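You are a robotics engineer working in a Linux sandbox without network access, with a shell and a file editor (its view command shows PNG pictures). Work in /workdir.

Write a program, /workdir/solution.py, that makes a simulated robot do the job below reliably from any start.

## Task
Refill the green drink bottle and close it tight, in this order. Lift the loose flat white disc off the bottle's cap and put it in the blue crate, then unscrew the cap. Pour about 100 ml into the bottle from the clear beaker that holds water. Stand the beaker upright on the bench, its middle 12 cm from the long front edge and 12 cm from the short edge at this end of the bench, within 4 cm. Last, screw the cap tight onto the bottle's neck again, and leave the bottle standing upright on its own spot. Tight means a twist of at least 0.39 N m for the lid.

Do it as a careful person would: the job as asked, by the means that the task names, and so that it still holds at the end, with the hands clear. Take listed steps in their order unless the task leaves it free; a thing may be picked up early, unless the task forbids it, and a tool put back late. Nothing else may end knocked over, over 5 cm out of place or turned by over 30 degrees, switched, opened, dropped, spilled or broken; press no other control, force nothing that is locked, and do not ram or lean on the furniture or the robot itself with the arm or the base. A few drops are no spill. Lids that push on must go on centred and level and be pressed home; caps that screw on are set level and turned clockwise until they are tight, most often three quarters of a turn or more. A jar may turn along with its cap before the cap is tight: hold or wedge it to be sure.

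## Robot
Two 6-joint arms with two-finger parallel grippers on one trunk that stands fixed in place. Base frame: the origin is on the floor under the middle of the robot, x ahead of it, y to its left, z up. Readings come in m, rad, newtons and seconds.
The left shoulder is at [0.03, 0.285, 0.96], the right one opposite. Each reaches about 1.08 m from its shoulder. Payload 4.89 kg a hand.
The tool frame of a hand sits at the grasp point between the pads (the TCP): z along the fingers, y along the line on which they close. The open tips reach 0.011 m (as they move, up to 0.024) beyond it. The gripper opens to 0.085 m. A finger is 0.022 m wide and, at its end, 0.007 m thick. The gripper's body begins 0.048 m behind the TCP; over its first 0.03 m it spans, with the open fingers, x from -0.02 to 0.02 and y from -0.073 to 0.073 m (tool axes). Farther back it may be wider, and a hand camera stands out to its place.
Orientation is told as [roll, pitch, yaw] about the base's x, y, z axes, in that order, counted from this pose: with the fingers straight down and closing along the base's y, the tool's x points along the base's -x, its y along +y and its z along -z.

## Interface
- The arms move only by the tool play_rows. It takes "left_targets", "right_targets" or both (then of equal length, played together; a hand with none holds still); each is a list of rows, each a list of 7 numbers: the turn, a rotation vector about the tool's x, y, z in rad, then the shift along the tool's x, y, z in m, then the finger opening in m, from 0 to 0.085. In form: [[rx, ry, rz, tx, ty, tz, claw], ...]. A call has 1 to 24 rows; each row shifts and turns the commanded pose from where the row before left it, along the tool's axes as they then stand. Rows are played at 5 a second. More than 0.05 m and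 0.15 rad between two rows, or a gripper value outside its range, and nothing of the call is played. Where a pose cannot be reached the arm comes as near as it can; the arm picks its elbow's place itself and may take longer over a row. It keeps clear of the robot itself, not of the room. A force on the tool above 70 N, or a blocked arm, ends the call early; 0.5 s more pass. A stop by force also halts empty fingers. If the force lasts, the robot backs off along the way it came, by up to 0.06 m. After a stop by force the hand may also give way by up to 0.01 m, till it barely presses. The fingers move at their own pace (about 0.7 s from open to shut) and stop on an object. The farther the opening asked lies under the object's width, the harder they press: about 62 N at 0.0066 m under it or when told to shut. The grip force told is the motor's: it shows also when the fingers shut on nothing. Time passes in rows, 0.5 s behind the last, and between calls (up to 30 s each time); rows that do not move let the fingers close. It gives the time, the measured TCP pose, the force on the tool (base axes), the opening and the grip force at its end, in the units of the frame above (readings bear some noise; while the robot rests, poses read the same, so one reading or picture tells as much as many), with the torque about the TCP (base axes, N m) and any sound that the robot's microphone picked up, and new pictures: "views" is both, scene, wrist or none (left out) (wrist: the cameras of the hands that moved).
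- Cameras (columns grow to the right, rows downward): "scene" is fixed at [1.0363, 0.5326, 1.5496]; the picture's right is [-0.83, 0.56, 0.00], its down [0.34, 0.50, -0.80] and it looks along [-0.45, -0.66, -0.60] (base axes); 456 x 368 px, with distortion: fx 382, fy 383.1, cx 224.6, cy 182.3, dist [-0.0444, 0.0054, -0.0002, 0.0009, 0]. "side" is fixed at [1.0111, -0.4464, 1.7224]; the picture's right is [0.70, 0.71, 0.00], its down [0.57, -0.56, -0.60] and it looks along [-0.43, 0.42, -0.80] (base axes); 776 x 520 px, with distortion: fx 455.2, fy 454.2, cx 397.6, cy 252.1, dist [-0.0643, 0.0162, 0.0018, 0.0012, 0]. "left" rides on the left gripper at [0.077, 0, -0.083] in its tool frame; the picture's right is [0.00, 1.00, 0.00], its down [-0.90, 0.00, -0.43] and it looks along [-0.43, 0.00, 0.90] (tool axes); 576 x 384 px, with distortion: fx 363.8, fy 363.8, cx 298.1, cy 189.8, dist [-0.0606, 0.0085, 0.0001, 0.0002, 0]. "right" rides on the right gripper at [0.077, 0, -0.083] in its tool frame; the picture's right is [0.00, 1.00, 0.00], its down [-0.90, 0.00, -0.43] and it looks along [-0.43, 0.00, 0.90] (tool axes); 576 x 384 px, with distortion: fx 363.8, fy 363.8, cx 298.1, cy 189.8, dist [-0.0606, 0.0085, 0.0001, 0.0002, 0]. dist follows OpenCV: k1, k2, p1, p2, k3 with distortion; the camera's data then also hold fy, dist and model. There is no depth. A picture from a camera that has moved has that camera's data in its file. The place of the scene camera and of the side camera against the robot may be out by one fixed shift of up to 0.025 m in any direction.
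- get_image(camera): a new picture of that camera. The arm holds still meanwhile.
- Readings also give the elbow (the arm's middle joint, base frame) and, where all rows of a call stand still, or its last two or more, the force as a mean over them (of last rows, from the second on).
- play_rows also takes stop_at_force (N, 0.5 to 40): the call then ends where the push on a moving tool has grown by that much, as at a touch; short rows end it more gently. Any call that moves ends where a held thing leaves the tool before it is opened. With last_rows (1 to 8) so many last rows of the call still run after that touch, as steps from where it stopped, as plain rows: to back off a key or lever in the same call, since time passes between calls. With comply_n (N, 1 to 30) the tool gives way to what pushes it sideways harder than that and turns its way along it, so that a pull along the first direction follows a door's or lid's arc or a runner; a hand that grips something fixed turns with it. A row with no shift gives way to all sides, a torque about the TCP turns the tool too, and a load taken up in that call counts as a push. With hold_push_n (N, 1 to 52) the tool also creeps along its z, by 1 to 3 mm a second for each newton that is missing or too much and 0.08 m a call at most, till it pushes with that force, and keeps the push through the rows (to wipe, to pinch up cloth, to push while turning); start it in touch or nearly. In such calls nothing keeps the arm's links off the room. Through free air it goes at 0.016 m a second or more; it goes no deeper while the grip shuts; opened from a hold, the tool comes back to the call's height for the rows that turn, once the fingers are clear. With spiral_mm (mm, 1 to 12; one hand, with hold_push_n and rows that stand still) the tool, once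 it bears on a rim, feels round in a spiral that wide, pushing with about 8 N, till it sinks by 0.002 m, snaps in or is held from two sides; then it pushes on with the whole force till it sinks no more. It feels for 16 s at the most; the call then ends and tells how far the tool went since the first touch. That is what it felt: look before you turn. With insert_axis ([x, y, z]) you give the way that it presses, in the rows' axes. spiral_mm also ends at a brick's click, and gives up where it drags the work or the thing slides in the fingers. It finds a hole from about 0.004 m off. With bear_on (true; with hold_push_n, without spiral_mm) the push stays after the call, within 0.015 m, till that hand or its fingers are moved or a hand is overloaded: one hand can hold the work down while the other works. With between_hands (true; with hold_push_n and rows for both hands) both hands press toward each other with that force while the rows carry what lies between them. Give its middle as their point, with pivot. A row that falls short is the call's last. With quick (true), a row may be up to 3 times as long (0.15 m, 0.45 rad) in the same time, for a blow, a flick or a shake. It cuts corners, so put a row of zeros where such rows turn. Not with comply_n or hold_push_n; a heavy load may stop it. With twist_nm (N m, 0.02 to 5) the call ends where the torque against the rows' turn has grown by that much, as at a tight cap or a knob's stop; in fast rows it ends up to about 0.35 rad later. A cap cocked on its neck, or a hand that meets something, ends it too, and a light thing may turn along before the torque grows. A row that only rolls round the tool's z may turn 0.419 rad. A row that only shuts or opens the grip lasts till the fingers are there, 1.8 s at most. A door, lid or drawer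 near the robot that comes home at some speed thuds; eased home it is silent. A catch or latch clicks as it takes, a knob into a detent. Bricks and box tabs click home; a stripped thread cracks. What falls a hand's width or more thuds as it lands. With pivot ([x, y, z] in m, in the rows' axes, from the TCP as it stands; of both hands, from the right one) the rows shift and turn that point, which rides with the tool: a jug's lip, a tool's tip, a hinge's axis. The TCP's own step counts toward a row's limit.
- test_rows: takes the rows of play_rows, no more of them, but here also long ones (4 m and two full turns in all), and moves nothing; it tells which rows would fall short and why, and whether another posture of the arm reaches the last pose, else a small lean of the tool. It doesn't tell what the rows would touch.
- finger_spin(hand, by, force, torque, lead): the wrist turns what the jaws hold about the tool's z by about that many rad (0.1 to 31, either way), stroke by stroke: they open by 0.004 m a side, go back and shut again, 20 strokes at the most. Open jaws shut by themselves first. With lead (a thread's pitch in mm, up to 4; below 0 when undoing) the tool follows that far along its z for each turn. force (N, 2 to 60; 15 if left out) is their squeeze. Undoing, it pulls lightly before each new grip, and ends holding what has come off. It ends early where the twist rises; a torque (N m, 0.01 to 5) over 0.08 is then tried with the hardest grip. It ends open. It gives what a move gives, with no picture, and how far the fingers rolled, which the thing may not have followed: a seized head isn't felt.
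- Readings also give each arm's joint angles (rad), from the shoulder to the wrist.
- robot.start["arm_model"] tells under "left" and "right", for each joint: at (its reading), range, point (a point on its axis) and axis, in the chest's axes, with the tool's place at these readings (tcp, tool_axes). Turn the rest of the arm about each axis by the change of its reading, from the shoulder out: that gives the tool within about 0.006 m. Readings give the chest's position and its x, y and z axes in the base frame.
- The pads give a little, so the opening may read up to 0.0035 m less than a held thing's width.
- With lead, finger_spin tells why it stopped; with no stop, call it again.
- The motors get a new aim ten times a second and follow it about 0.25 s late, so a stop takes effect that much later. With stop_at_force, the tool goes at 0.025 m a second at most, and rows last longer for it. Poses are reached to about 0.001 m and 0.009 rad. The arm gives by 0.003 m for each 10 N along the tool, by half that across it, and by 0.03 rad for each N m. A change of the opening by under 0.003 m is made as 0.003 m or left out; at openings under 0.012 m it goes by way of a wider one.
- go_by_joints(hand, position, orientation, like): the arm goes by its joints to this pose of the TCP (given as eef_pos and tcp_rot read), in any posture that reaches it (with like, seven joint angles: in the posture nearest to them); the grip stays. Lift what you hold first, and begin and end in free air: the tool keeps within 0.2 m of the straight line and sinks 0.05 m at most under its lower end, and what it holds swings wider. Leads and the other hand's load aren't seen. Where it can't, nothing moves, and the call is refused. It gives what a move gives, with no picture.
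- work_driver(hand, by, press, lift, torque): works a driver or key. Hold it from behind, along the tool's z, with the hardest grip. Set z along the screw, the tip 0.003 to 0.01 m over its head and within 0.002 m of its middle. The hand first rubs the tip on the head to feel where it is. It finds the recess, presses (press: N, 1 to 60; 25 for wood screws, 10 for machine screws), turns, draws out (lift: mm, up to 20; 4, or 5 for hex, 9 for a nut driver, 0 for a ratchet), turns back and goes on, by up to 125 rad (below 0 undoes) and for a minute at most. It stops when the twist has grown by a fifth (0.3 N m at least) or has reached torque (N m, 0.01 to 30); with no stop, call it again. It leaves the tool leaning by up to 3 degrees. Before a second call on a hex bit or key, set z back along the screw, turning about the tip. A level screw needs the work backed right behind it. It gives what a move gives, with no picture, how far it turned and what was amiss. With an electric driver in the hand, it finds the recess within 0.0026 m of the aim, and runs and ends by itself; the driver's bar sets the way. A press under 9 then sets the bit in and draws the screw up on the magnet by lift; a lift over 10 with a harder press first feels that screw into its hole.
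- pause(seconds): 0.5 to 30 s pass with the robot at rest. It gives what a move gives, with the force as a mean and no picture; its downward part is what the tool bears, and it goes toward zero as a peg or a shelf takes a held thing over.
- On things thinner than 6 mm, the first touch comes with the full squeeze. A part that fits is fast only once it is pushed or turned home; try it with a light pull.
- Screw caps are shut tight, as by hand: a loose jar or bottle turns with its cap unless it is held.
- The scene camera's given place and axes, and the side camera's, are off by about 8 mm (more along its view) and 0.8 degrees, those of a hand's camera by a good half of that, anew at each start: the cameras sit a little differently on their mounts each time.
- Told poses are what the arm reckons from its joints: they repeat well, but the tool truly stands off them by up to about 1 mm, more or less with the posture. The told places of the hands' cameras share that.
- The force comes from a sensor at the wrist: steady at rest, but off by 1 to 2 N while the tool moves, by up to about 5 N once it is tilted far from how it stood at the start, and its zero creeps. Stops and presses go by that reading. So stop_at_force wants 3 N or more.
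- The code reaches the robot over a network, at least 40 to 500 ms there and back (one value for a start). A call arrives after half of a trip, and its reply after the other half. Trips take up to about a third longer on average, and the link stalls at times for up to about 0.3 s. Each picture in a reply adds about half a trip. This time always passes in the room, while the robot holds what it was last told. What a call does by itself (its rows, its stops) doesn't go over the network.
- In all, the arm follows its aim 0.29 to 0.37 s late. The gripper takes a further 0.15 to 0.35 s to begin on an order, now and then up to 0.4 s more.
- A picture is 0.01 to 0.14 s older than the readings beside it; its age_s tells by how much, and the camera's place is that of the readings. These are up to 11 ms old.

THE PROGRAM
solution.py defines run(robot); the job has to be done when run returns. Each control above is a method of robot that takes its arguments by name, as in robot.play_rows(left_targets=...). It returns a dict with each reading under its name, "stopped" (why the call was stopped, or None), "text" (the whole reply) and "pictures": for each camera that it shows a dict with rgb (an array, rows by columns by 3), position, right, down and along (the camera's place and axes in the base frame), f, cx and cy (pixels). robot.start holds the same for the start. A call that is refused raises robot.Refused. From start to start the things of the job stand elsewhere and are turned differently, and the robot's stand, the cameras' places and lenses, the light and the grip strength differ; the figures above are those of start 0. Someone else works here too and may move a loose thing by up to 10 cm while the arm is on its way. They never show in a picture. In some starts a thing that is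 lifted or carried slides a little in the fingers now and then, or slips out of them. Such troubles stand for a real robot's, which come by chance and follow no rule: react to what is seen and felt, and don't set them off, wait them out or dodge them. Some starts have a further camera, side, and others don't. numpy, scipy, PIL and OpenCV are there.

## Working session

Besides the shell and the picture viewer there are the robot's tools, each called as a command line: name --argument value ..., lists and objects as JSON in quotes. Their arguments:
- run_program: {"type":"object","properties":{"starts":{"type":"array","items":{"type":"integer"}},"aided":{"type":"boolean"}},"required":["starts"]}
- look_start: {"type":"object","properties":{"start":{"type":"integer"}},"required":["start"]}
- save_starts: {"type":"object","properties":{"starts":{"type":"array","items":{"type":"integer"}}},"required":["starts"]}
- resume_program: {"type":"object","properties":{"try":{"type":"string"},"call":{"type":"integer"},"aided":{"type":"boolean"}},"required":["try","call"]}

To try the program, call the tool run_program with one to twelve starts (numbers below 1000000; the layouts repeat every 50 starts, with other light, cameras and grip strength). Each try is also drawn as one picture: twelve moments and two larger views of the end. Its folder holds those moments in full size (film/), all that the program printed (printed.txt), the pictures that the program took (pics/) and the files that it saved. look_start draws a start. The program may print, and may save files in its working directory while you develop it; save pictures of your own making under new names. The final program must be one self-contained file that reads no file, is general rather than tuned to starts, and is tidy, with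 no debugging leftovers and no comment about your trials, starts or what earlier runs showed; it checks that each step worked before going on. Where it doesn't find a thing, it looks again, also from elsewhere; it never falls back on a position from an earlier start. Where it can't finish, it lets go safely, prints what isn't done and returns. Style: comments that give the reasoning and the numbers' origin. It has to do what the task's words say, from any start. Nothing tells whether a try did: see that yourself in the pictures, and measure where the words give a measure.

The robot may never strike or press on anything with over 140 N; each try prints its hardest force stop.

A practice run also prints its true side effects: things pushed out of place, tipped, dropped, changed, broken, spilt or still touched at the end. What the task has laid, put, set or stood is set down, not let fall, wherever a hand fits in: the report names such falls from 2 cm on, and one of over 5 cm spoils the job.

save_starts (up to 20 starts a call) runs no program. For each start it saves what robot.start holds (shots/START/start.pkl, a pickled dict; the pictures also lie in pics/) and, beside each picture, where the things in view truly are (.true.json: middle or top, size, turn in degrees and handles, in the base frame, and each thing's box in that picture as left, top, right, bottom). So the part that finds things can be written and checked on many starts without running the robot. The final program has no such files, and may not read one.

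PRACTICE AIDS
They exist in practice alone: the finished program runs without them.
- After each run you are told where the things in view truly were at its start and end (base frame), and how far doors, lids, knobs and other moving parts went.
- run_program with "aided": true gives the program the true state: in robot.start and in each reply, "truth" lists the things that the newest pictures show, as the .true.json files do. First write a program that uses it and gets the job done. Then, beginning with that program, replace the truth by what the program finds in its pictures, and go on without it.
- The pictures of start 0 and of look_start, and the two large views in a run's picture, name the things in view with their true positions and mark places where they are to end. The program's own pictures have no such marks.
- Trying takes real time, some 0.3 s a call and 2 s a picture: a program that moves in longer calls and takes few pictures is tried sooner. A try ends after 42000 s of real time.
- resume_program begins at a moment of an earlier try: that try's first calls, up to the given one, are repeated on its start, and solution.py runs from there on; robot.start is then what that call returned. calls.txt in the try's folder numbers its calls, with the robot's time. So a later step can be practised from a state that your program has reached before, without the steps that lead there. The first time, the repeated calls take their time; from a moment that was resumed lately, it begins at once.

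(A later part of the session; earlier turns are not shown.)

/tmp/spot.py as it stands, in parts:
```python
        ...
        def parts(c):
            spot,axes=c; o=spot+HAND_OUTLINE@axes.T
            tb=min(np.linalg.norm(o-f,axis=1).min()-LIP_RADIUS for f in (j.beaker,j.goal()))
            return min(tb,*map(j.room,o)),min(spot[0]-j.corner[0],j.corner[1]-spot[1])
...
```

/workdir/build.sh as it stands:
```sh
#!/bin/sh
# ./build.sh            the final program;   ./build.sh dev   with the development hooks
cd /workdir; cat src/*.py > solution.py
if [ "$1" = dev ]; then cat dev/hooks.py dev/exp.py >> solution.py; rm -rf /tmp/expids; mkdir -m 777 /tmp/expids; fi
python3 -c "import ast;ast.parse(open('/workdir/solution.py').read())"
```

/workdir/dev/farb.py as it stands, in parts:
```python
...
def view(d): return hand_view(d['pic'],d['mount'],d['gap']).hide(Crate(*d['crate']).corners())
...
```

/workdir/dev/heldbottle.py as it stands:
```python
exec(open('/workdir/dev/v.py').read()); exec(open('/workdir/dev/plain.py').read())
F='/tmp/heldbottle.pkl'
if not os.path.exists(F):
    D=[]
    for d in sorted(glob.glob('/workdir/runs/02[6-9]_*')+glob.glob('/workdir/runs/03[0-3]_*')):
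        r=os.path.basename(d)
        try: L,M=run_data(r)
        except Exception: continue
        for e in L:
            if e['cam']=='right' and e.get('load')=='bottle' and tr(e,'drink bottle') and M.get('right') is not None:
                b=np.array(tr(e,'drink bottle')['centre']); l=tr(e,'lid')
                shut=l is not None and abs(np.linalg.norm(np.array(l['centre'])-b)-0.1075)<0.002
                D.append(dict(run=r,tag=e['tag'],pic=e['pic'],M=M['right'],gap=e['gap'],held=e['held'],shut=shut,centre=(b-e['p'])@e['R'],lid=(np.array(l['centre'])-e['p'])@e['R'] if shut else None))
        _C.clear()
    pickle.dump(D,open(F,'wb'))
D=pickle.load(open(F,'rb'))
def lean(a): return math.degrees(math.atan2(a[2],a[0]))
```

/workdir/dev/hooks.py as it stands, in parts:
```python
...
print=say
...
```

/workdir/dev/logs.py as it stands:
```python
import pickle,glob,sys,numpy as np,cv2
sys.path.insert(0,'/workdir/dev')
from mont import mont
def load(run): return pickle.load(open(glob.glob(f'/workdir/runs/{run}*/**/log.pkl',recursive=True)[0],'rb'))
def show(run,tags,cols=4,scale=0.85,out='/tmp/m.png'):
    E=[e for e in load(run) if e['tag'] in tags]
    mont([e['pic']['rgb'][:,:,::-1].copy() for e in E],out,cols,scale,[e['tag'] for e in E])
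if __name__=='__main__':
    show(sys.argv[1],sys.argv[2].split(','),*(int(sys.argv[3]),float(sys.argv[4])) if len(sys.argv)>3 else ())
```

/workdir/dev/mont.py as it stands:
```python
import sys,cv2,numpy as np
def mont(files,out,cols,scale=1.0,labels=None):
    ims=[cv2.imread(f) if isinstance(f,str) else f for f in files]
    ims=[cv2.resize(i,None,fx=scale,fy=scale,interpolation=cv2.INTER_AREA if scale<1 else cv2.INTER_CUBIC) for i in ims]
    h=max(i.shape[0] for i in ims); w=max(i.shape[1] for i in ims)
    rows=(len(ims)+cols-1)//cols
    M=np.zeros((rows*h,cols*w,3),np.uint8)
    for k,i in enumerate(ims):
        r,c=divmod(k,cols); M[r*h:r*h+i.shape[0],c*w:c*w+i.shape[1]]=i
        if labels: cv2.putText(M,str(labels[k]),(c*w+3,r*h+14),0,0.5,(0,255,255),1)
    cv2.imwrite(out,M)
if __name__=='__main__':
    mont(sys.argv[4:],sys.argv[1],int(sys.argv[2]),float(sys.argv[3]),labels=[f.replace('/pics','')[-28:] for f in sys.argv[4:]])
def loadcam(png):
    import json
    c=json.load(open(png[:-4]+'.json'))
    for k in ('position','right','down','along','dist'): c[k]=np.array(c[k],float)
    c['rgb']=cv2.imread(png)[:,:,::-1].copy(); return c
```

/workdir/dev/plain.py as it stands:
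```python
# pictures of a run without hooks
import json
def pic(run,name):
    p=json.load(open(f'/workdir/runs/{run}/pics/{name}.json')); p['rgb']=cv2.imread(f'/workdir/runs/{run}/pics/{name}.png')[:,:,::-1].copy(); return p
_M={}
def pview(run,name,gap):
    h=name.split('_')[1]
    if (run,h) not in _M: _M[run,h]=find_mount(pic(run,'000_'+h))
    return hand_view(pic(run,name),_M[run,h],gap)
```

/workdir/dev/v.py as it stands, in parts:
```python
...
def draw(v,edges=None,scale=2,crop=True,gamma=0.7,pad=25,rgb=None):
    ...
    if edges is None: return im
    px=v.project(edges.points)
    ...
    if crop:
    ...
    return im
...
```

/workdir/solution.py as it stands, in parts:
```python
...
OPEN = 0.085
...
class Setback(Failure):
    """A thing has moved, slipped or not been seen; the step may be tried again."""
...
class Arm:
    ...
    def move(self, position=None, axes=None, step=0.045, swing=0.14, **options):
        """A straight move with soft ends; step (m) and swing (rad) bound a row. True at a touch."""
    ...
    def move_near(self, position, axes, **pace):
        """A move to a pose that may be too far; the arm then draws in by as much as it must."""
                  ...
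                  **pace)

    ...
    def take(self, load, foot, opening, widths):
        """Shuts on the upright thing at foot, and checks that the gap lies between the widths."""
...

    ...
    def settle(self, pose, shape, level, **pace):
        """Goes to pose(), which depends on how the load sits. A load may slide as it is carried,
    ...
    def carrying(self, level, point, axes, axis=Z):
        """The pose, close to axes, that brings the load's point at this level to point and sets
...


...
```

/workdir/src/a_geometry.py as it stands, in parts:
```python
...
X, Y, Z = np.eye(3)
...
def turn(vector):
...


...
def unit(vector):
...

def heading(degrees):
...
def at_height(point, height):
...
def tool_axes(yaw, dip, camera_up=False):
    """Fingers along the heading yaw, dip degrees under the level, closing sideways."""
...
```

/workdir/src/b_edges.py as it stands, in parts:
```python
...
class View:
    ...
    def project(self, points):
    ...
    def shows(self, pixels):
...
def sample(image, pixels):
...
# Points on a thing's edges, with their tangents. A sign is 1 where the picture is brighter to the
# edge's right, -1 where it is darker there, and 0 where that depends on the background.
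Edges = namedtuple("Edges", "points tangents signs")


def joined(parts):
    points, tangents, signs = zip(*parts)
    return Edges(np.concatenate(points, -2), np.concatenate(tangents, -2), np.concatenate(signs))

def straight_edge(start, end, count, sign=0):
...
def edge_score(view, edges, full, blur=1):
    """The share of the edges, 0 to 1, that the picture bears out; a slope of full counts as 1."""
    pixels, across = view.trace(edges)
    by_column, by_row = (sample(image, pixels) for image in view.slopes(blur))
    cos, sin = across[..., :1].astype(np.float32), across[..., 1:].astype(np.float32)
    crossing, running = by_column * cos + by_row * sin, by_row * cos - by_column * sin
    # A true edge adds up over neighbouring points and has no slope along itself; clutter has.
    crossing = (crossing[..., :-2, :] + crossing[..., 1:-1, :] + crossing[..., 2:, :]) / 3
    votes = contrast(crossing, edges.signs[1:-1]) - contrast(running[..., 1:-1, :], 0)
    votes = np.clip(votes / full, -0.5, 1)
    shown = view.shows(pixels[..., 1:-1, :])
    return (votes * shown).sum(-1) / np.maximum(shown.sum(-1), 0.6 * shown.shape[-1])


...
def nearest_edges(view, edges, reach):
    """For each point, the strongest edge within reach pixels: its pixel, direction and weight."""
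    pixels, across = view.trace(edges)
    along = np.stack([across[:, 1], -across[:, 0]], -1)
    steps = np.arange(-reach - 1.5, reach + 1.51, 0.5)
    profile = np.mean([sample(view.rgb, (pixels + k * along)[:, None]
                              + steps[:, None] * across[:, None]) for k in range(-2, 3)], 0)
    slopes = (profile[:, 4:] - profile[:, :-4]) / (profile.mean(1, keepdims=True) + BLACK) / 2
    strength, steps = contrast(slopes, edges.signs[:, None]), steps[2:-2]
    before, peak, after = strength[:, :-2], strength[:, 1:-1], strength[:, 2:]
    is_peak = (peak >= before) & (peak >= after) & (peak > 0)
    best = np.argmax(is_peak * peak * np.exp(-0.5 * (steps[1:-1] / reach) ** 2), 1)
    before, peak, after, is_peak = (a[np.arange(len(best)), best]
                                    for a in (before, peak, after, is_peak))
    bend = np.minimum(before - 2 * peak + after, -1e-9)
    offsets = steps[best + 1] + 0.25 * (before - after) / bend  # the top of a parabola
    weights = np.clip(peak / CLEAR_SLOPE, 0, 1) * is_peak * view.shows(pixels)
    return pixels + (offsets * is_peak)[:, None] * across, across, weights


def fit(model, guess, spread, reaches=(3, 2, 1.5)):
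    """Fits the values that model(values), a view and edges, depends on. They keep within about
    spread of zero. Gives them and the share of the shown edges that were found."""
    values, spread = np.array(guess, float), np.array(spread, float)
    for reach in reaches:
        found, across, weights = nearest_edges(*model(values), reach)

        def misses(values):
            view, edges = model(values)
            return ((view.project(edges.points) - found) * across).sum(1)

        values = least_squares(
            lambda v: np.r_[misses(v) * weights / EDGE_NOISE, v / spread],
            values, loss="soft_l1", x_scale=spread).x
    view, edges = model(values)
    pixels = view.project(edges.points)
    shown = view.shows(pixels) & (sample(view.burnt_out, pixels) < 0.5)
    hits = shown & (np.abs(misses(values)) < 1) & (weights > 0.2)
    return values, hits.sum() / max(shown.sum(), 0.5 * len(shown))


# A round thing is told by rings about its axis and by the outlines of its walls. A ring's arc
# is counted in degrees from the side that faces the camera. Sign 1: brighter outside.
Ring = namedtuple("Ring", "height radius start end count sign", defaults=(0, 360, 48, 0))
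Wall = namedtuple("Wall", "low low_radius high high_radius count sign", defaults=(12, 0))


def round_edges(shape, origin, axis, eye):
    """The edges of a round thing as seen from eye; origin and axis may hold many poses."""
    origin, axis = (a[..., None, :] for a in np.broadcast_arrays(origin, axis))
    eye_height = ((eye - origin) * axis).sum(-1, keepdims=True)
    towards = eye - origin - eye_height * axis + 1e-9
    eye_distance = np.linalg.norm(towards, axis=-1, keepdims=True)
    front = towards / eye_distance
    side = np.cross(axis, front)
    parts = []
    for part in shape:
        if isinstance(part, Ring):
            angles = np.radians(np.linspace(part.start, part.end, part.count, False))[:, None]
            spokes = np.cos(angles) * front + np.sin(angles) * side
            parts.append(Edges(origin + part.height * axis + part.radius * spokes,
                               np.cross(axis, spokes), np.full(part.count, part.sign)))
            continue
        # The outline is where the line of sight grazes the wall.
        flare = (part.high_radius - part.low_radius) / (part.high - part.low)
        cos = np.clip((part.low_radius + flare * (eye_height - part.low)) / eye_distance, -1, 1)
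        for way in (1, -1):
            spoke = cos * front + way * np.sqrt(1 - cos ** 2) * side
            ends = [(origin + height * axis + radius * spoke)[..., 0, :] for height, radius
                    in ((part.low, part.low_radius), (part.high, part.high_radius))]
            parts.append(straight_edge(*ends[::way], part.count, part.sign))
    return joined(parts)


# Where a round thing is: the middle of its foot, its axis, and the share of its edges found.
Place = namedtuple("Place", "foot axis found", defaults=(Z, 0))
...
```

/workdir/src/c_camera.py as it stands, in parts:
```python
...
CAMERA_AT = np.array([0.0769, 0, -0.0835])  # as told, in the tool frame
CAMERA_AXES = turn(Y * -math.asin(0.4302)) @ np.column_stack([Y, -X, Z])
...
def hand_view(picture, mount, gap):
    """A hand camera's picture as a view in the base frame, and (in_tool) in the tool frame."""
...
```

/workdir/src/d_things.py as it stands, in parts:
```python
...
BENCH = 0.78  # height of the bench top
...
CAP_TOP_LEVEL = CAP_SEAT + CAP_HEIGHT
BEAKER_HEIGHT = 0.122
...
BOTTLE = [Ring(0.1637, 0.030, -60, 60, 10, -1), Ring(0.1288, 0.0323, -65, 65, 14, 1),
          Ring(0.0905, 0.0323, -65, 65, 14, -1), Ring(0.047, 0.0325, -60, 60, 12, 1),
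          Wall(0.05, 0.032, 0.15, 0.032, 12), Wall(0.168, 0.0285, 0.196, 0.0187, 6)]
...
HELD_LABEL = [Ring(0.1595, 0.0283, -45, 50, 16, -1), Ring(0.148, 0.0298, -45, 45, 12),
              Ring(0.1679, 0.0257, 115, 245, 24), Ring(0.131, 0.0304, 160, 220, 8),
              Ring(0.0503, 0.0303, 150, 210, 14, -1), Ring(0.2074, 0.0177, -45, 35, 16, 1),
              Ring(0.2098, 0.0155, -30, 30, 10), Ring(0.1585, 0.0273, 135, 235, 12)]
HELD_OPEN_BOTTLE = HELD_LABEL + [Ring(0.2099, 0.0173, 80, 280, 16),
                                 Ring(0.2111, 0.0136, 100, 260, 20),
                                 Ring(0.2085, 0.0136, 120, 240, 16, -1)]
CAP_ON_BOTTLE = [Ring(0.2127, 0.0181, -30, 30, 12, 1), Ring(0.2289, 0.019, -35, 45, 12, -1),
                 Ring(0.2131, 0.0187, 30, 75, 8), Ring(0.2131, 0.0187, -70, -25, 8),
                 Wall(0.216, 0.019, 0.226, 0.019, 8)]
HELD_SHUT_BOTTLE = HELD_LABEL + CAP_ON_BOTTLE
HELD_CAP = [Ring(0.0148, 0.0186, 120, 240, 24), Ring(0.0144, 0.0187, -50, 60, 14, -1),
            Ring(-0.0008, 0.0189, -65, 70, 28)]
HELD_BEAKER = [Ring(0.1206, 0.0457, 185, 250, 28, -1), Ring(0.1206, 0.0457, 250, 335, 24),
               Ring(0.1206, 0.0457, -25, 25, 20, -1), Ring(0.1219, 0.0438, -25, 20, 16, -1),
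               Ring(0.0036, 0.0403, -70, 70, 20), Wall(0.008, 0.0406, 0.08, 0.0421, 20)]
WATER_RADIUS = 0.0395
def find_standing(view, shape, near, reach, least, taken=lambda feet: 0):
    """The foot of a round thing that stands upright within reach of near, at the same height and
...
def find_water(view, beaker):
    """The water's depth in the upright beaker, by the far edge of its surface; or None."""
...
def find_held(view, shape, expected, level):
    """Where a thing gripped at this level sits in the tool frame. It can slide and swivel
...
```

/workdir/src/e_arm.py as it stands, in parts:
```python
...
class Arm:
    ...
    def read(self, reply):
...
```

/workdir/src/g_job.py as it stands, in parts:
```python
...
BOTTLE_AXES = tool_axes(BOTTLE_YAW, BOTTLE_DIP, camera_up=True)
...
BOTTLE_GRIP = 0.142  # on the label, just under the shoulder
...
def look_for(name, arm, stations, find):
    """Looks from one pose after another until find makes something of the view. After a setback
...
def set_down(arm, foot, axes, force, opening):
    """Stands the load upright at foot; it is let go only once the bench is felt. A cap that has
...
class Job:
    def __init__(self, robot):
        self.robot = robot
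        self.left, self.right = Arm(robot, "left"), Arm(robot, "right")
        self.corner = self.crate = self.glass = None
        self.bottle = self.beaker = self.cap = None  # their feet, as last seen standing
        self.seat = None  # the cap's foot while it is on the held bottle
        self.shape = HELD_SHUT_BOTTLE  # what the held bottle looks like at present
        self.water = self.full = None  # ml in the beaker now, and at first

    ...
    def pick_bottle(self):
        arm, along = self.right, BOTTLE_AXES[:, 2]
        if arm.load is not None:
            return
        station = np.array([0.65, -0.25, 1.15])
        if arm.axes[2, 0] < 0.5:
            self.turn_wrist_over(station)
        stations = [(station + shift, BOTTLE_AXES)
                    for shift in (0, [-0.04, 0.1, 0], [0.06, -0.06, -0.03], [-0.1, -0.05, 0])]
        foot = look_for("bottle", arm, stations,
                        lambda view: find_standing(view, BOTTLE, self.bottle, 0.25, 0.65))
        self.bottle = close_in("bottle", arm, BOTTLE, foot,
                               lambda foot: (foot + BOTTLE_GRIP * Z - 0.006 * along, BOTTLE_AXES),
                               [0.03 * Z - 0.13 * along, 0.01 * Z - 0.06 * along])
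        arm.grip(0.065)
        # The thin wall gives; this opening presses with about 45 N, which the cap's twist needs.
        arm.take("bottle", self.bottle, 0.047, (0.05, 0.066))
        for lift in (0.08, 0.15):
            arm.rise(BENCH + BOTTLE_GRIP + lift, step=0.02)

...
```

```bash
cd /workdir; cat >> dev/heldbottle.py <<'E'
S=[d for d in D if d['shut']]
# drop near-duplicates
S=[d for k,d in enumerate(S) if d['tag']!='unscrew' and (k==0 or d['tag']!=S[k-1]['tag'] or d['run']!=S[k-1]['run'] or d['run']=='029_start36')]
for d in S:
    d['v']=hand_view(d['pic'],d['M'],d['gap']); d['ax']=unit(d['lid']-d['centre']); d['foot']=d['centre']-0.1125*d['ax']
for n in ['232','236','239','252']:
    ax=np.array([math.cos(math.radians(-23.9)),0,math.sin(math.radians(-23.9))])
    S.append(dict(run='147',tag=n,v=pview('034_start147',n+'_right',0.055),ax=ax,foot=np.array([-3.7,0,13.5])/1000-.142*ax))
def bench(fn,S=S,seed=0):
    rng=np.random.default_rng(seed); E=[];Fd=[]
    for d in S:
        g=d['foot']+.142*d['ax']; a=turn(Y*math.radians(rng.uniform(-8,8)))@d['ax']; g=g+rng.uniform(-1,1,3)*[.007,0,.007]
        p=fn(d['v'],Place(g-.142*a,a)); E.append(np.r_[(p.foot-d['foot'])*1000,(p.foot+.225*p.axis-d['foot']-.225*d['ax'])*1000]); Fd.append(p.found)
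    E=np.array(E);Fd=np.array(Fd); n=np.linalg.norm(E[:,:3],axis=1); ok=n<8
    print(len(E),'med',np.median(E,0),'sd',E[ok].std(0),'found min/mean',Fd[ok].min().round(2),Fd[ok].mean().round(2),'bad',[(S[k]['run'][-7:],S[k]['tag'][:7],round(n[k]),round(Fd[k],2)) for k in np.where(~ok)[0]],flush=True)
    return E,Fd
E
cat > /tmp/t.py <<'E'
exec(open('/workdir/dev/heldbottle.py').read())
t=time.time()
bench(lambda v,e:find_held(v,HELD_SHUT_BOTTLE,e,.142)); print(time.time()-t)
NEAR=[Ring(0.1595, 0.0283, -45, 50, 16, -1), Ring(0.148, 0.0298, -45, 45, 12),Ring(0.2074, 0.0177, -45, 35, 16, 1),Ring(0.2098, 0.0155, -30, 30, 10)]
LOW=[Ring(0.0503, 0.0303, 120, 240, 32, -1)]
TOP=[Ring(0.228,0.0184,90,270,24)]
bench(lambda v,e:find_held(v,NEAR+LOW+CAP_ON_BOTTLE+[Ring(0.1679, 0.0257, 115, 245, 24)],e,.142))
bench(lambda v,e:find_held(v,NEAR+LOW+TOP+CAP_ON_BOTTLE+[Ring(0.1679, 0.0257, 115, 245, 24)],e,.142))
bench(lambda v,e:find_held(v,NEAR+LOW+TOP+CAP_ON_BOTTLE,e,.142))
E
python3 /tmp/t.py
```

```text
69 med [-0.29  0.09 -0.46 -0.29 -0.23 -0.28] sd [1.54 0.91 1.06 1.31 0.65 1.18] found min/mean 0.57 0.8 bad [('start36', 'stand_b', 10, np.float64(0.42)), ('start36', 'stand_b', 12, np.float64(0.5)), ('147', '236', 41, np.float64(0.51)), ('147', '239', 36, np.float64(0.52)), ('147', '252', 37, np.float64(0.49))]
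43.936267614364624
69 med [-0.34 -0.05 -0.51 -0.31 -0.24 -0.29] sd [1.51 0.92 1.32 1.31 0.64 1.11] found min/mean 0.49 0.76 bad [('start36', 'stand_b', 30, np.float64(0.53)), ('start36', 'stand_b', 29, np.float64(0.53)), ('start36', 'stand_b', 28, np.float64(0.53)), ('147', '236', 40, np.float64(0.48))]
69 med [-0.14 -0.09 -0.43 -0.19 -0.18 -0.43] sd [1.49 0.99 1.25 1.27 0.64 1.06] found min/mean 0.43 0.74 bad [('start36', 'stand_b', 30, np.float64(0.53)), ('start36', 'stand_b', 29, np.float64(0.53)), ('start36', 'stand_b', 28, np.float64(0.53))]
69 med [ 0.06 -0.31 -0.37  0.02 -0.2  -0.53] sd [1.44 1.03 0.88 1.26 0.65 0.84] found min/mean 0.45 0.75 bad [('start36', 'stand_b', 9, np.float64(0.55)), ('start36', 'stand_b', 10, np.float64(0.47)), ('start36', 'stand_b', 9, np.float64(0.52)), ('start36', 'stand_b', 10, np.float64(0.53)), ('start36', 'stand_b', 10, np.float64(0.53)), ('start36', 'stand_b', 27, np.float64(0.52))]
```

```bash
cd /workdir; cat > /tmp/t.py <<'E'
exec(open('/workdir/dev/heldbottle.py').read())
NEAR=[Ring(0.1595, 0.0283, -45, 50, 16, -1), Ring(0.148, 0.0298, -45, 45, 12),Ring(0.2074, 0.0177, -45, 35, 16, 1),Ring(0.2098, 0.0155, -30, 30, 10)]
LOW=[Ring(0.0503, 0.0303, 120, 240, 32, -1)]
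TOP=[Ring(0.228,0.0184,90,270,24)]
ims=[]
sel=[d for d in S if d['run']=='029_start36' and d['tag']=='stand_bottle'][:1]+[d for d in S if d['run']=='029_start39' and d['tag']=='stand_bottle'][:1]+[d for d in S if d['tag']=='stand_bottle'][:2]
for d in sel:
    print(d['run'],(d['foot']+.142*d['ax'])*1000,lean(d['ax']))
    v=d['v'].in_tool
    ims.append(draw(v,round_edges(HELD_SHUT_BOTTLE+LOW+TOP,d['foot'],d['ax'],v.position),scale=1,crop=False))
cv2.imwrite('/tmp/m.png',np.vstack([np.hstack(ims[:2]),np.hstack(ims[2:])]))
E
python3 /tmp/t.py
```

```text
029_start36 [0.51 0.03 8.99] -10.620004101801634
029_start39 [-3.93  0.28 -3.51] -23.692976778782796
028_start22 [-3.66  0.55  4.01] -13.681488395524015
028_start27 [-1.23 -0.33  6.52] -17.772135504467396
```

View /tmp/m.png

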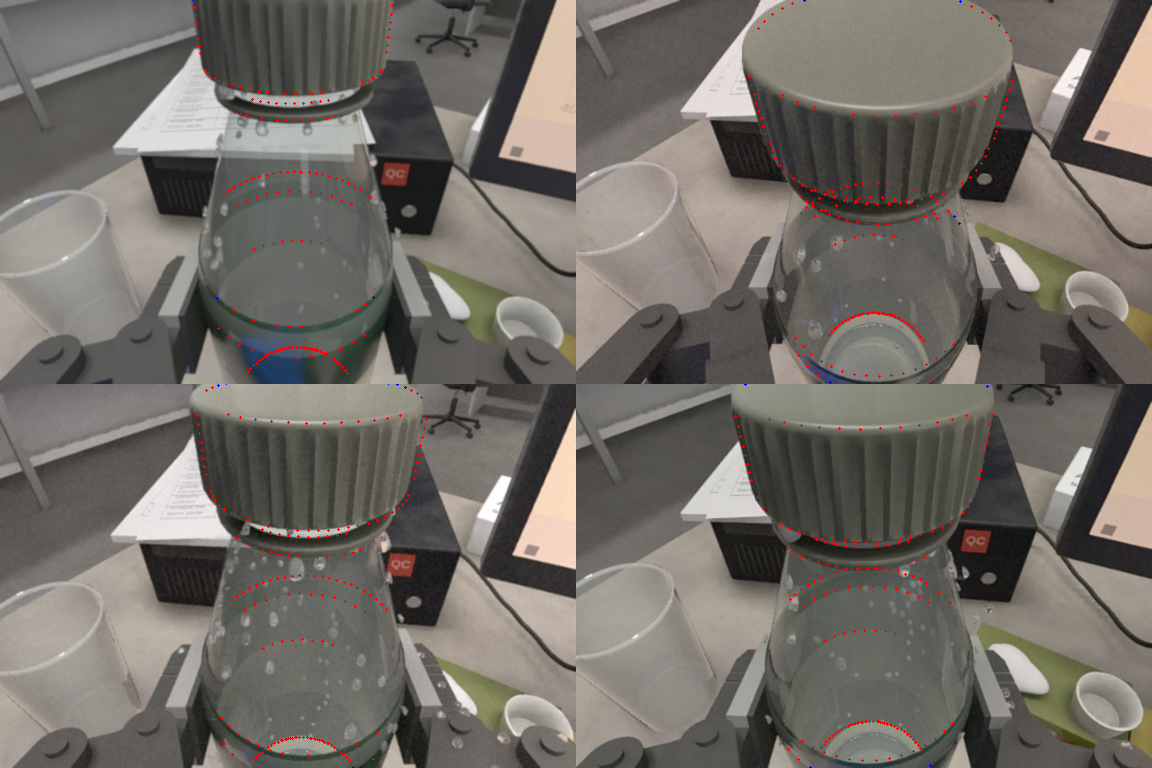

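```bash
cd /workdir; cat > dev/sub.py <<'E'
def sub(f,a,b):
    f='/workdir/src/'+f; s=open(f).read(); assert s.count(a)==1,(f,a,s.count(a)); open(f,'w').write(s.replace(a,b))
E
python3 - <<'E'
exec(open('/workdir/dev/sub.py').read())
sub('b_edges.py','''# edge's right, -1 where it is darker there, and 0 where that depends on the background.
Edges = namedtuple("Edges", "points tangents signs")


def joined(parts):
    points, tangents, signs = zip(*parts)
''','''# edge's right, -1 where it is darker there, and 0 where that depends on the background. A point
# is exposed unless the thing itself hides it.
Edges = namedtuple("Edges", "points tangents signs exposed", defaults=(True,))


def joined(parts):
    points, tangents, signs, _ = zip(*parts)
''')
sub('b_edges.py','''    shown = view.shows(pixels[..., 1:-1, :])
''','''    shown = (view.shows(pixels) & edges.exposed)[..., 1:-1]
''')
sub('b_edges.py','''is_peak * view.shows(pixels)
''','''is_peak * view.shows(pixels) * edges.exposed
''')
sub('b_edges.py','''    shown = view.shows(pixels) & (sample(view.burnt_out, pixels) < 0.5)
''','''    shown = view.shows(pixels) & edges.exposed & (sample(view.burnt_out, pixels) < 0.5)
''')
sub('b_edges.py','''# is counted in degrees from the side that faces the camera. Sign 1: brighter outside.
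''','''# is counted in degrees from the side that faces the camera. Sign 1: brighter outside. A screen
# is an opaque part of a clear thing.
''')
sub('b_edges.py','''defaults=(12, 0))

''','''defaults=(12, 0))
Screen = namedtuple("Screen", "low high radius")


def behind(screen, points, origin, axis, eye):
    """Whether the screen's near wall lies between points and the eye, 1 cm or more before them."""
    sight = unit(eye - points)
    height, rise = ((points - origin) * axis).sum(-1), (sight * axis).sum(-1)
    # The line of sight leaves the screen's tube where a * way ** 2 + 2 * b * way + c is zero.
    a = 1 - rise ** 2 + 1e-9
    b = ((points - origin) * sight).sum(-1) - height * rise
    c = ((points - origin) ** 2).sum(-1) - height ** 2 - screen.radius ** 2
    way = (np.sqrt(np.maximum(b * b - a * c, 0)) - b) / a
    level = height + way * rise
    return (b * b > a * c) & (way > 0.01) & (screen.low < level) & (level < screen.high)

''')
sub('b_edges.py','''                               np.cross(axis, spokes), np.full(part.count, part.sign)))
            continue
        # The outline is where the line of sight grazes the wall.
        flare = (part.high_radius - part.low_radius) / (part.high - part.low)
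        cos = np.clip((part.low_radius + flare * (eye_height - part.low)) / eye_distance, -1, 1)
        for way in (1, -1):
            spoke = cos * front + way * np.sqrt(1 - cos ** 2) * side
            ends = [(origin + height * axis + radius * spoke)[..., 0, :] for height, radius
                    in ((part.low, part.low_radius), (part.high, part.high_radius))]
            parts.append(straight_edge(*ends[::way], part.count, part.sign))
    return joined(parts)
''','''                               np.cross(axis, spokes), np.full(part.count, part.sign)))
        elif isinstance(part, Wall):  # its outline is where the line of sight grazes it
            flare = (part.high_radius - part.low_radius) / (part.high - part.low)
            cos = np.clip((part.low_radius + flare * (eye_height - part.low)) / eye_distance, -1, 1)
            for way in (1, -1):
                spoke = cos * front + way * np.sqrt(1 - cos ** 2) * side
                ends = [(origin + height * axis + radius * spoke)[..., 0, :] for height, radius
                        in ((part.low, part.low_radius), (part.high, part.high_radius))]
                parts.append(straight_edge(*ends[::way], part.count, part.sign))
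    edges = joined(parts)
    hidden = [behind(part, edges.points, origin, axis, eye)
              for part in shape if isinstance(part, Screen)]
    return edges._replace(exposed=~np.any(hidden, 0))
''')
E
cat > /tmp/t.py <<'E'
exec(open('/workdir/dev/heldbottle.py').read())
SC=[Screen(0.05,0.1595,0.029),Screen(0.207,0.228,0.018)]
B=[p for p in HELD_SHUT_BOTTLE if not(isinstance(p,Ring) and p.height==0.0503)]
LOW=[Ring(0.0503, 0.0303, 120, 240, 28, -1)]
TOP=[Ring(0.228,0.0184,90,270,24)]
t=time.time()
bench(lambda v,e:find_held(v,HELD_SHUT_BOTTLE+SC,e,.142)); print(time.time()-t)
bench(lambda v,e:find_held(v,B+LOW+SC,e,.142))
bench(lambda v,e:find_held(v,B+LOW+TOP+SC,e,.142))
E
python3 /tmp/t.py
```

```text
69 med [-0.39  0.26 -0.46 -0.31 -0.23 -0.25] sd [1.6  0.88 1.24 1.33 0.64 1.42] found min/mean 0.59 0.81 bad []
74.37943124771118
69 med [-0.56  0.11 -0.51 -0.35 -0.26 -0.24] sd [1.59 0.97 1.21 1.34 0.63 1.4 ] found min/mean 0.48 0.79 bad []
69 med [-0.18 -0.09 -0.51 -0.18 -0.18 -0.34] sd [1.58 1.03 1.12 1.31 0.64 1.36] found min/mean 0.42 0.77 bad []
```

```bash
cd /workdir; cat > /tmp/t.py <<'E'
exec(open('/workdir/dev/heldbottle.py').read())
SC=[Screen(0.05,0.1595,0.029),Screen(0.207,0.228,0.018)]
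B=[p for p in HELD_SHUT_BOTTLE if not(isinstance(p,Ring) and p.height==0.0503)]
LOW=[Ring(0.0503, 0.0303, 130, 230, 22, -1)]
TOP=[Ring(0.228,0.0184,90,270,24)]
H=[d for d in S if d['run'] in('147','029_start36','029_start39','028_start22') and d['tag'][:3] not in('uns','tig')]*4
for sh in (HELD_SHUT_BOTTLE+SC,B+LOW+SC,B+LOW+TOP+SC): bench(lambda v,e:find_held(v,sh,e,.142),H,3)
E
python3 /tmp/t.py & 
cat > /tmp/t2.py <<'E'
exec(open('/workdir/dev/heldbottle.py').read())
O=[d for d in D if not d['shut']][::2]
rng=np.random.default_rng(1)
for d in O:
    d['v']=hand_view(d['pic'],d['M'],d['gap']); p=find_held(d['v'],HELD_OPEN_BOTTLE,Place(*d['held']),.142); d['ax']=p.axis; d['foot']=p.foot
print(np.sort([lean(d['ax']) for d in O]).round(0))
B=[p for p in HELD_OPEN_BOTTLE if not(isinstance(p,Ring) and p.height==0.0503)]
LOW=[Ring(0.0503, 0.0303, 130, 230, 22, -1)]
for sh in (HELD_OPEN_BOTTLE,HELD_OPEN_BOTTLE+[Screen(0.05,0.1595,0.029)],B+LOW+[Screen(0.05,0.1595,0.029)]): print('open',end=' '); bench(lambda v,e:find_held(v,sh,e,.142),O,3)
E
python3 /tmp/t2.py; wait
```

```text
[-22. -22. -22. -21. -21. -20. -19. -19. -19. -19. -18. -18. -18. -18. -18. -18. -18. -18. -18. -18. -18. -18. -18. -18. -18. -18. -18. -18. -18. -17. -17. -17. -17. -17. -17. -17. -17. -17. -17.
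 -17. -14. -14. -14. -13. -11. -11.]
open 46 med [ 0.  0. -0.  0. -0. -0.] sd [0.01 0.08 0.01 0.   0.03 0.01] found min/mean 0.63 0.82 bad []
48 med [-1.01  0.15 -0.63 -1.04  0.12  1.11] sd [1.3  0.54 1.87 0.81 0.47 1.6 ] found min/mean 0.57 0.7 bad [('start36', 'stand_b', 9, np.float64(0.7))]
open 46 med [ 0.  0. -0.  0. -0. -0.] sd [0.01 0.08 0.01 0.   0.03 0.01] found min/mean 0.63 0.82 bad []
48 med [-1.09 -0.17 -0.48 -1.06  0.14  1.05] sd [1.37 0.5  2.07 0.83 0.46 1.71] found min/mean 0.53 0.69 bad [('start36', 'stand_b', 9, np.float64(0.7))]
open 46 med [-0.03  0.02 -0.11  0.   -0.    0.02] sd [0.02 0.14 0.06 0.01 0.06 0.03] found min/mean 0.59 0.8 bad []
48 med [-0.82 -0.15 -0.54 -0.66  0.22  0.83] sd [1.52 0.49 2.03 0.96 0.47 1.92] found min/mean 0.49 0.67 bad [('start36', 'stand_b', 9, np.float64(0.7))]
```

```bash
cd /workdir; python3 - <<'E'
exec(open('/workdir/dev/sub.py').read())
sub('d_things.py','''              Ring(0.2098, 0.0155, -30, 30, 10), Ring(0.1585, 0.0273, 135, 235, 12)]''','''              Ring(0.2098, 0.0155, -30, 30, 10), Ring(0.1585, 0.0273, 135, 235, 12),
              Screen(0.05, 0.1595, 0.029)]''')
sub('d_things.py','''HELD_SHUT_BOTTLE = HELD_LABEL + CAP_ON_BOTTLE
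''','''HELD_SHUT_BOTTLE = HELD_LABEL + CAP_ON_BOTTLE + [Screen(0.207, CAP_TOP_LEVEL, 0.018)]
''')
sub('g_job.py','''  # their feet, as last seen standing
''','''  # their feet, as last seen standing
        self.spot = None  # the bottle's own, from which it was first taken
''')
sub('g_job.py','''        arm.take("bottle", self.bottle, 0.047, (0.05, 0.066))
''','''        arm.take("bottle", self.bottle, 0.047, (0.05, 0.066))
        self.spot = self.bottle if self.spot is None else self.spot
''')
sub('g_job.py','''        if arm.load is not None:
            for lift in (0.15, 0.08):
                arm.move_near(*arm.carrying(0, self.bottle + lift * Z, BOTTLE_AXES),
                              step=0.03, swing=0.08)
            arm.settle(lambda: arm.carrying(0, self.bottle + 0.035 * Z, BOTTLE_AXES),
                       self.shape, BOTTLE_GRIP, step=0.025)
            set_down(arm, self.bottle, BOTTLE_AXES, 4, OPEN)
            arm.move(arm.position - 0.06 * along + 0.01 * Z, step=0.015)
        stations = [(self.bottle + height * Z - back * along, BOTTLE_AXES)
                    for height, back in ((0.19, 0.14), (0.25, 0.22))]
        look_for("upright bottle on its spot", arm, stations,
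                 lambda view: find_standing(view, BOTTLE, self.bottle, 0.02, 0.6))
        arm.move(*stations[-1])
''','''        self.pick_bottle()
        for lift in (0.15, 0.08):
            arm.move_near(*arm.carrying(0, self.spot + lift * Z, BOTTLE_AXES),
                          step=0.03, swing=0.08)
        arm.settle(lambda: arm.carrying(0, self.spot + 0.035 * Z, BOTTLE_AXES),
                   self.shape, BOTTLE_GRIP, step=0.025)
        set_down(arm, self.spot, BOTTLE_AXES, 4, OPEN)
        arm.move(arm.position - 0.06 * along + 0.01 * Z, step=0.015)
        stations = [(self.spot + height * Z - back * along, BOTTLE_AXES)
                    for height, back in ((0.19, 0.14), (0.25, 0.22))]
        self.bottle = look_for("upright bottle", arm, stations,
                               lambda view: find_standing(view, BOTTLE, self.spot, 0.08, 0.6))
        arm.move(*stations[-1])
        if np.linalg.norm(self.bottle - self.spot) > 0.02:
            raise Setback("the bottle stands beside its spot")
''')
E
./build.sh; awk 'length>100{print FILENAME": "FNR": "length": "$0}' solution.py
cat > dev/ends.py <<'E'
# montage: for each clean run, the first right picture after the pour and the last one
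import sys,glob,os,cv2,numpy as np
E
cat > /tmp/t.py <<'E'
exec(open('/workdir/dev/v.py').read()); exec(open('/workdir/dev/plain.py').read())
T={140:(.961,-.066),142:(.911,-.065),145:(.862,-.066),146:(.959,-.063),147:(.995,-.046),148:(.909,-.114),149:(.914,-.11)}
S0={140:(.96,-.065),142:(.91,-.064),145:(.86,-.065),146:(.96,-.064),147:(.96,-.064),148:(.91,-.114),149:(.91,-.114)}
for s in T:
    r=f'034_start{s}'; ns=sorted(os.path.basename(f)[:-4] for f in glob.glob(f'/workdir/runs/{r}/pics/*_right.png'))
    for n in ns[-2:] if s==147 else ns[-1:]:
        t=time.time(); f=find_standing(pview(r,n,.085),BOTTLE,np.r_[S0[s],BENCH],0.08,0.6); print(s,n,None if f is None else (f[:2]-T[s])*1000,round(time.time()-t,1))
E
python3 /tmp/t.py
```

```text
140 225_right [ 1.67 -0.77] 0.4
142 223_right [-0.95 -1.32] 0.3
145 230_right [ 1.1 -0.1] 0.3
146 230_right [-0.12  1.12] 0.4
147 260_right [-0.13 -1.62] 0.3
147 262_right [-0.35 -1.06] 0.1
148 221_right [0.51 0.54] 0.3
149 230_right [1.7  1.66] 0.4
```

```bash
cd /workdir; cat > dev/check.py <<'E'
# python3 dev/check.py 034 : ml gone from the beaker (from the run's own pictures) and the bottle at the end
exec(open('/workdir/dev/v.py').read()); exec(open('/workdir/dev/plain.py').read())
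def pinch_axes(side): return turn(np.cross(Z, heading(side)) * math.radians(6)) @ tool_axes(side + 90, 90)
A=pinch_axes(0); EXPECT=Place(-(0.0412*X+(BEAKER_HEIGHT-0.006)*Z)@A,Z@A)
ims=[]
for d in sorted(sum([glob.glob(f'/workdir/runs/{a}*') for a in sys.argv[1:]],[])):
    r=os.path.basename(d); names=lambda h: sorted(os.path.basename(f)[:-4] for f in glob.glob(f'{d}/pics/*_{h}.png'))
    ml=[]
    for n in names('left')[1:]:
        j=json.load(open(f'{d}/pics/{n}.json')); R=np.column_stack([j['right'],j['down'],j['along']])@CAMERA_AXES.T; p=np.array(j['position'])-R@CAMERA_AT
        if not(0.7<math.degrees(math.acos(min(1,-R[2,2])))<16 and p[2]<0.945): continue
        v=pview(r,n,0.006); h=find_held(v,HELD_BEAKER,EXPECT,0.11)
        if h.found<0.5: continue
        w=find_water(v,Place(p+R@h.foot,R@h.axis))
        if w is not None: ml.append(round(1e6*math.pi*WATER_RADIUS**2*(w-0.004)))
    n=names('right')[-1]; v=pview(r,n,.085); f=find_standing(v,BOTTLE,at_height(v.position,BENCH)+0.2*heading(35),0.1,0.6)
    print(r,'beaker ml',ml,'gone',ml and ml[0]-ml[-1],'| printed:',open(f'{d}/printed.txt').read().strip().replace('\n',' / ')[:300],flush=True)
    if f is not None:
        im=draw(v,None,scale=2,gamma=0.7)
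        for a in (-75,75):
            e=round_edges([Ring(0.039,0.036,a,a+1,1)],f,Z,v.position); cv2.circle(im,tuple((v.project(e.points)[0]*2).astype(int)),3,(0,0,255),-1)
        c=(v.project(f+0.11*Z)*2).astype(int); im=cv2.copyMakeBorder(im,400,400,400,400,0)[c[1]+400-380:c[1]+400+240,c[0]+400-120:c[0]+400+120]
        im=cv2.resize(im,(180,465)); cv2.putText(im,r[9:],(3,16),0,.6,(0,255,255),2); ims.append(im)
if ims:
    k=7 if len(ims)<8 else 6; ims+=[ims[0]*0]*(-len(ims)%k); cv2.imwrite('/tmp/ends.png',np.vstack([np.hstack(ims[i:i+k]) for i in range(0,len(ims),k)]))
E
python3 dev/check.py 034
```

```text
034_start140 beaker ml [260, 158, 158, 157] gone 103 | printed: 
034_start142 beaker ml [298, 198, 198, 197] gone 101 | printed: 
034_start145 beaker ml [291, 191, 191, 191] gone 100 | printed: 
034_start146 beaker ml [279, 181, 180, 179, 181] gone 98 | printed: 
034_start147 beaker ml [243, 137, 139, 137] gone 106 | printed: Stopped: the upright bottle on its spot is nowhere to be seen. / Not done: stand the bottle on its spot.
034_start148 beaker ml [333, 232, 231, 231] gone 102 | printed: 
034_start149 beaker ml [270, 169, 168, 168] gone 102 | printed: 
```

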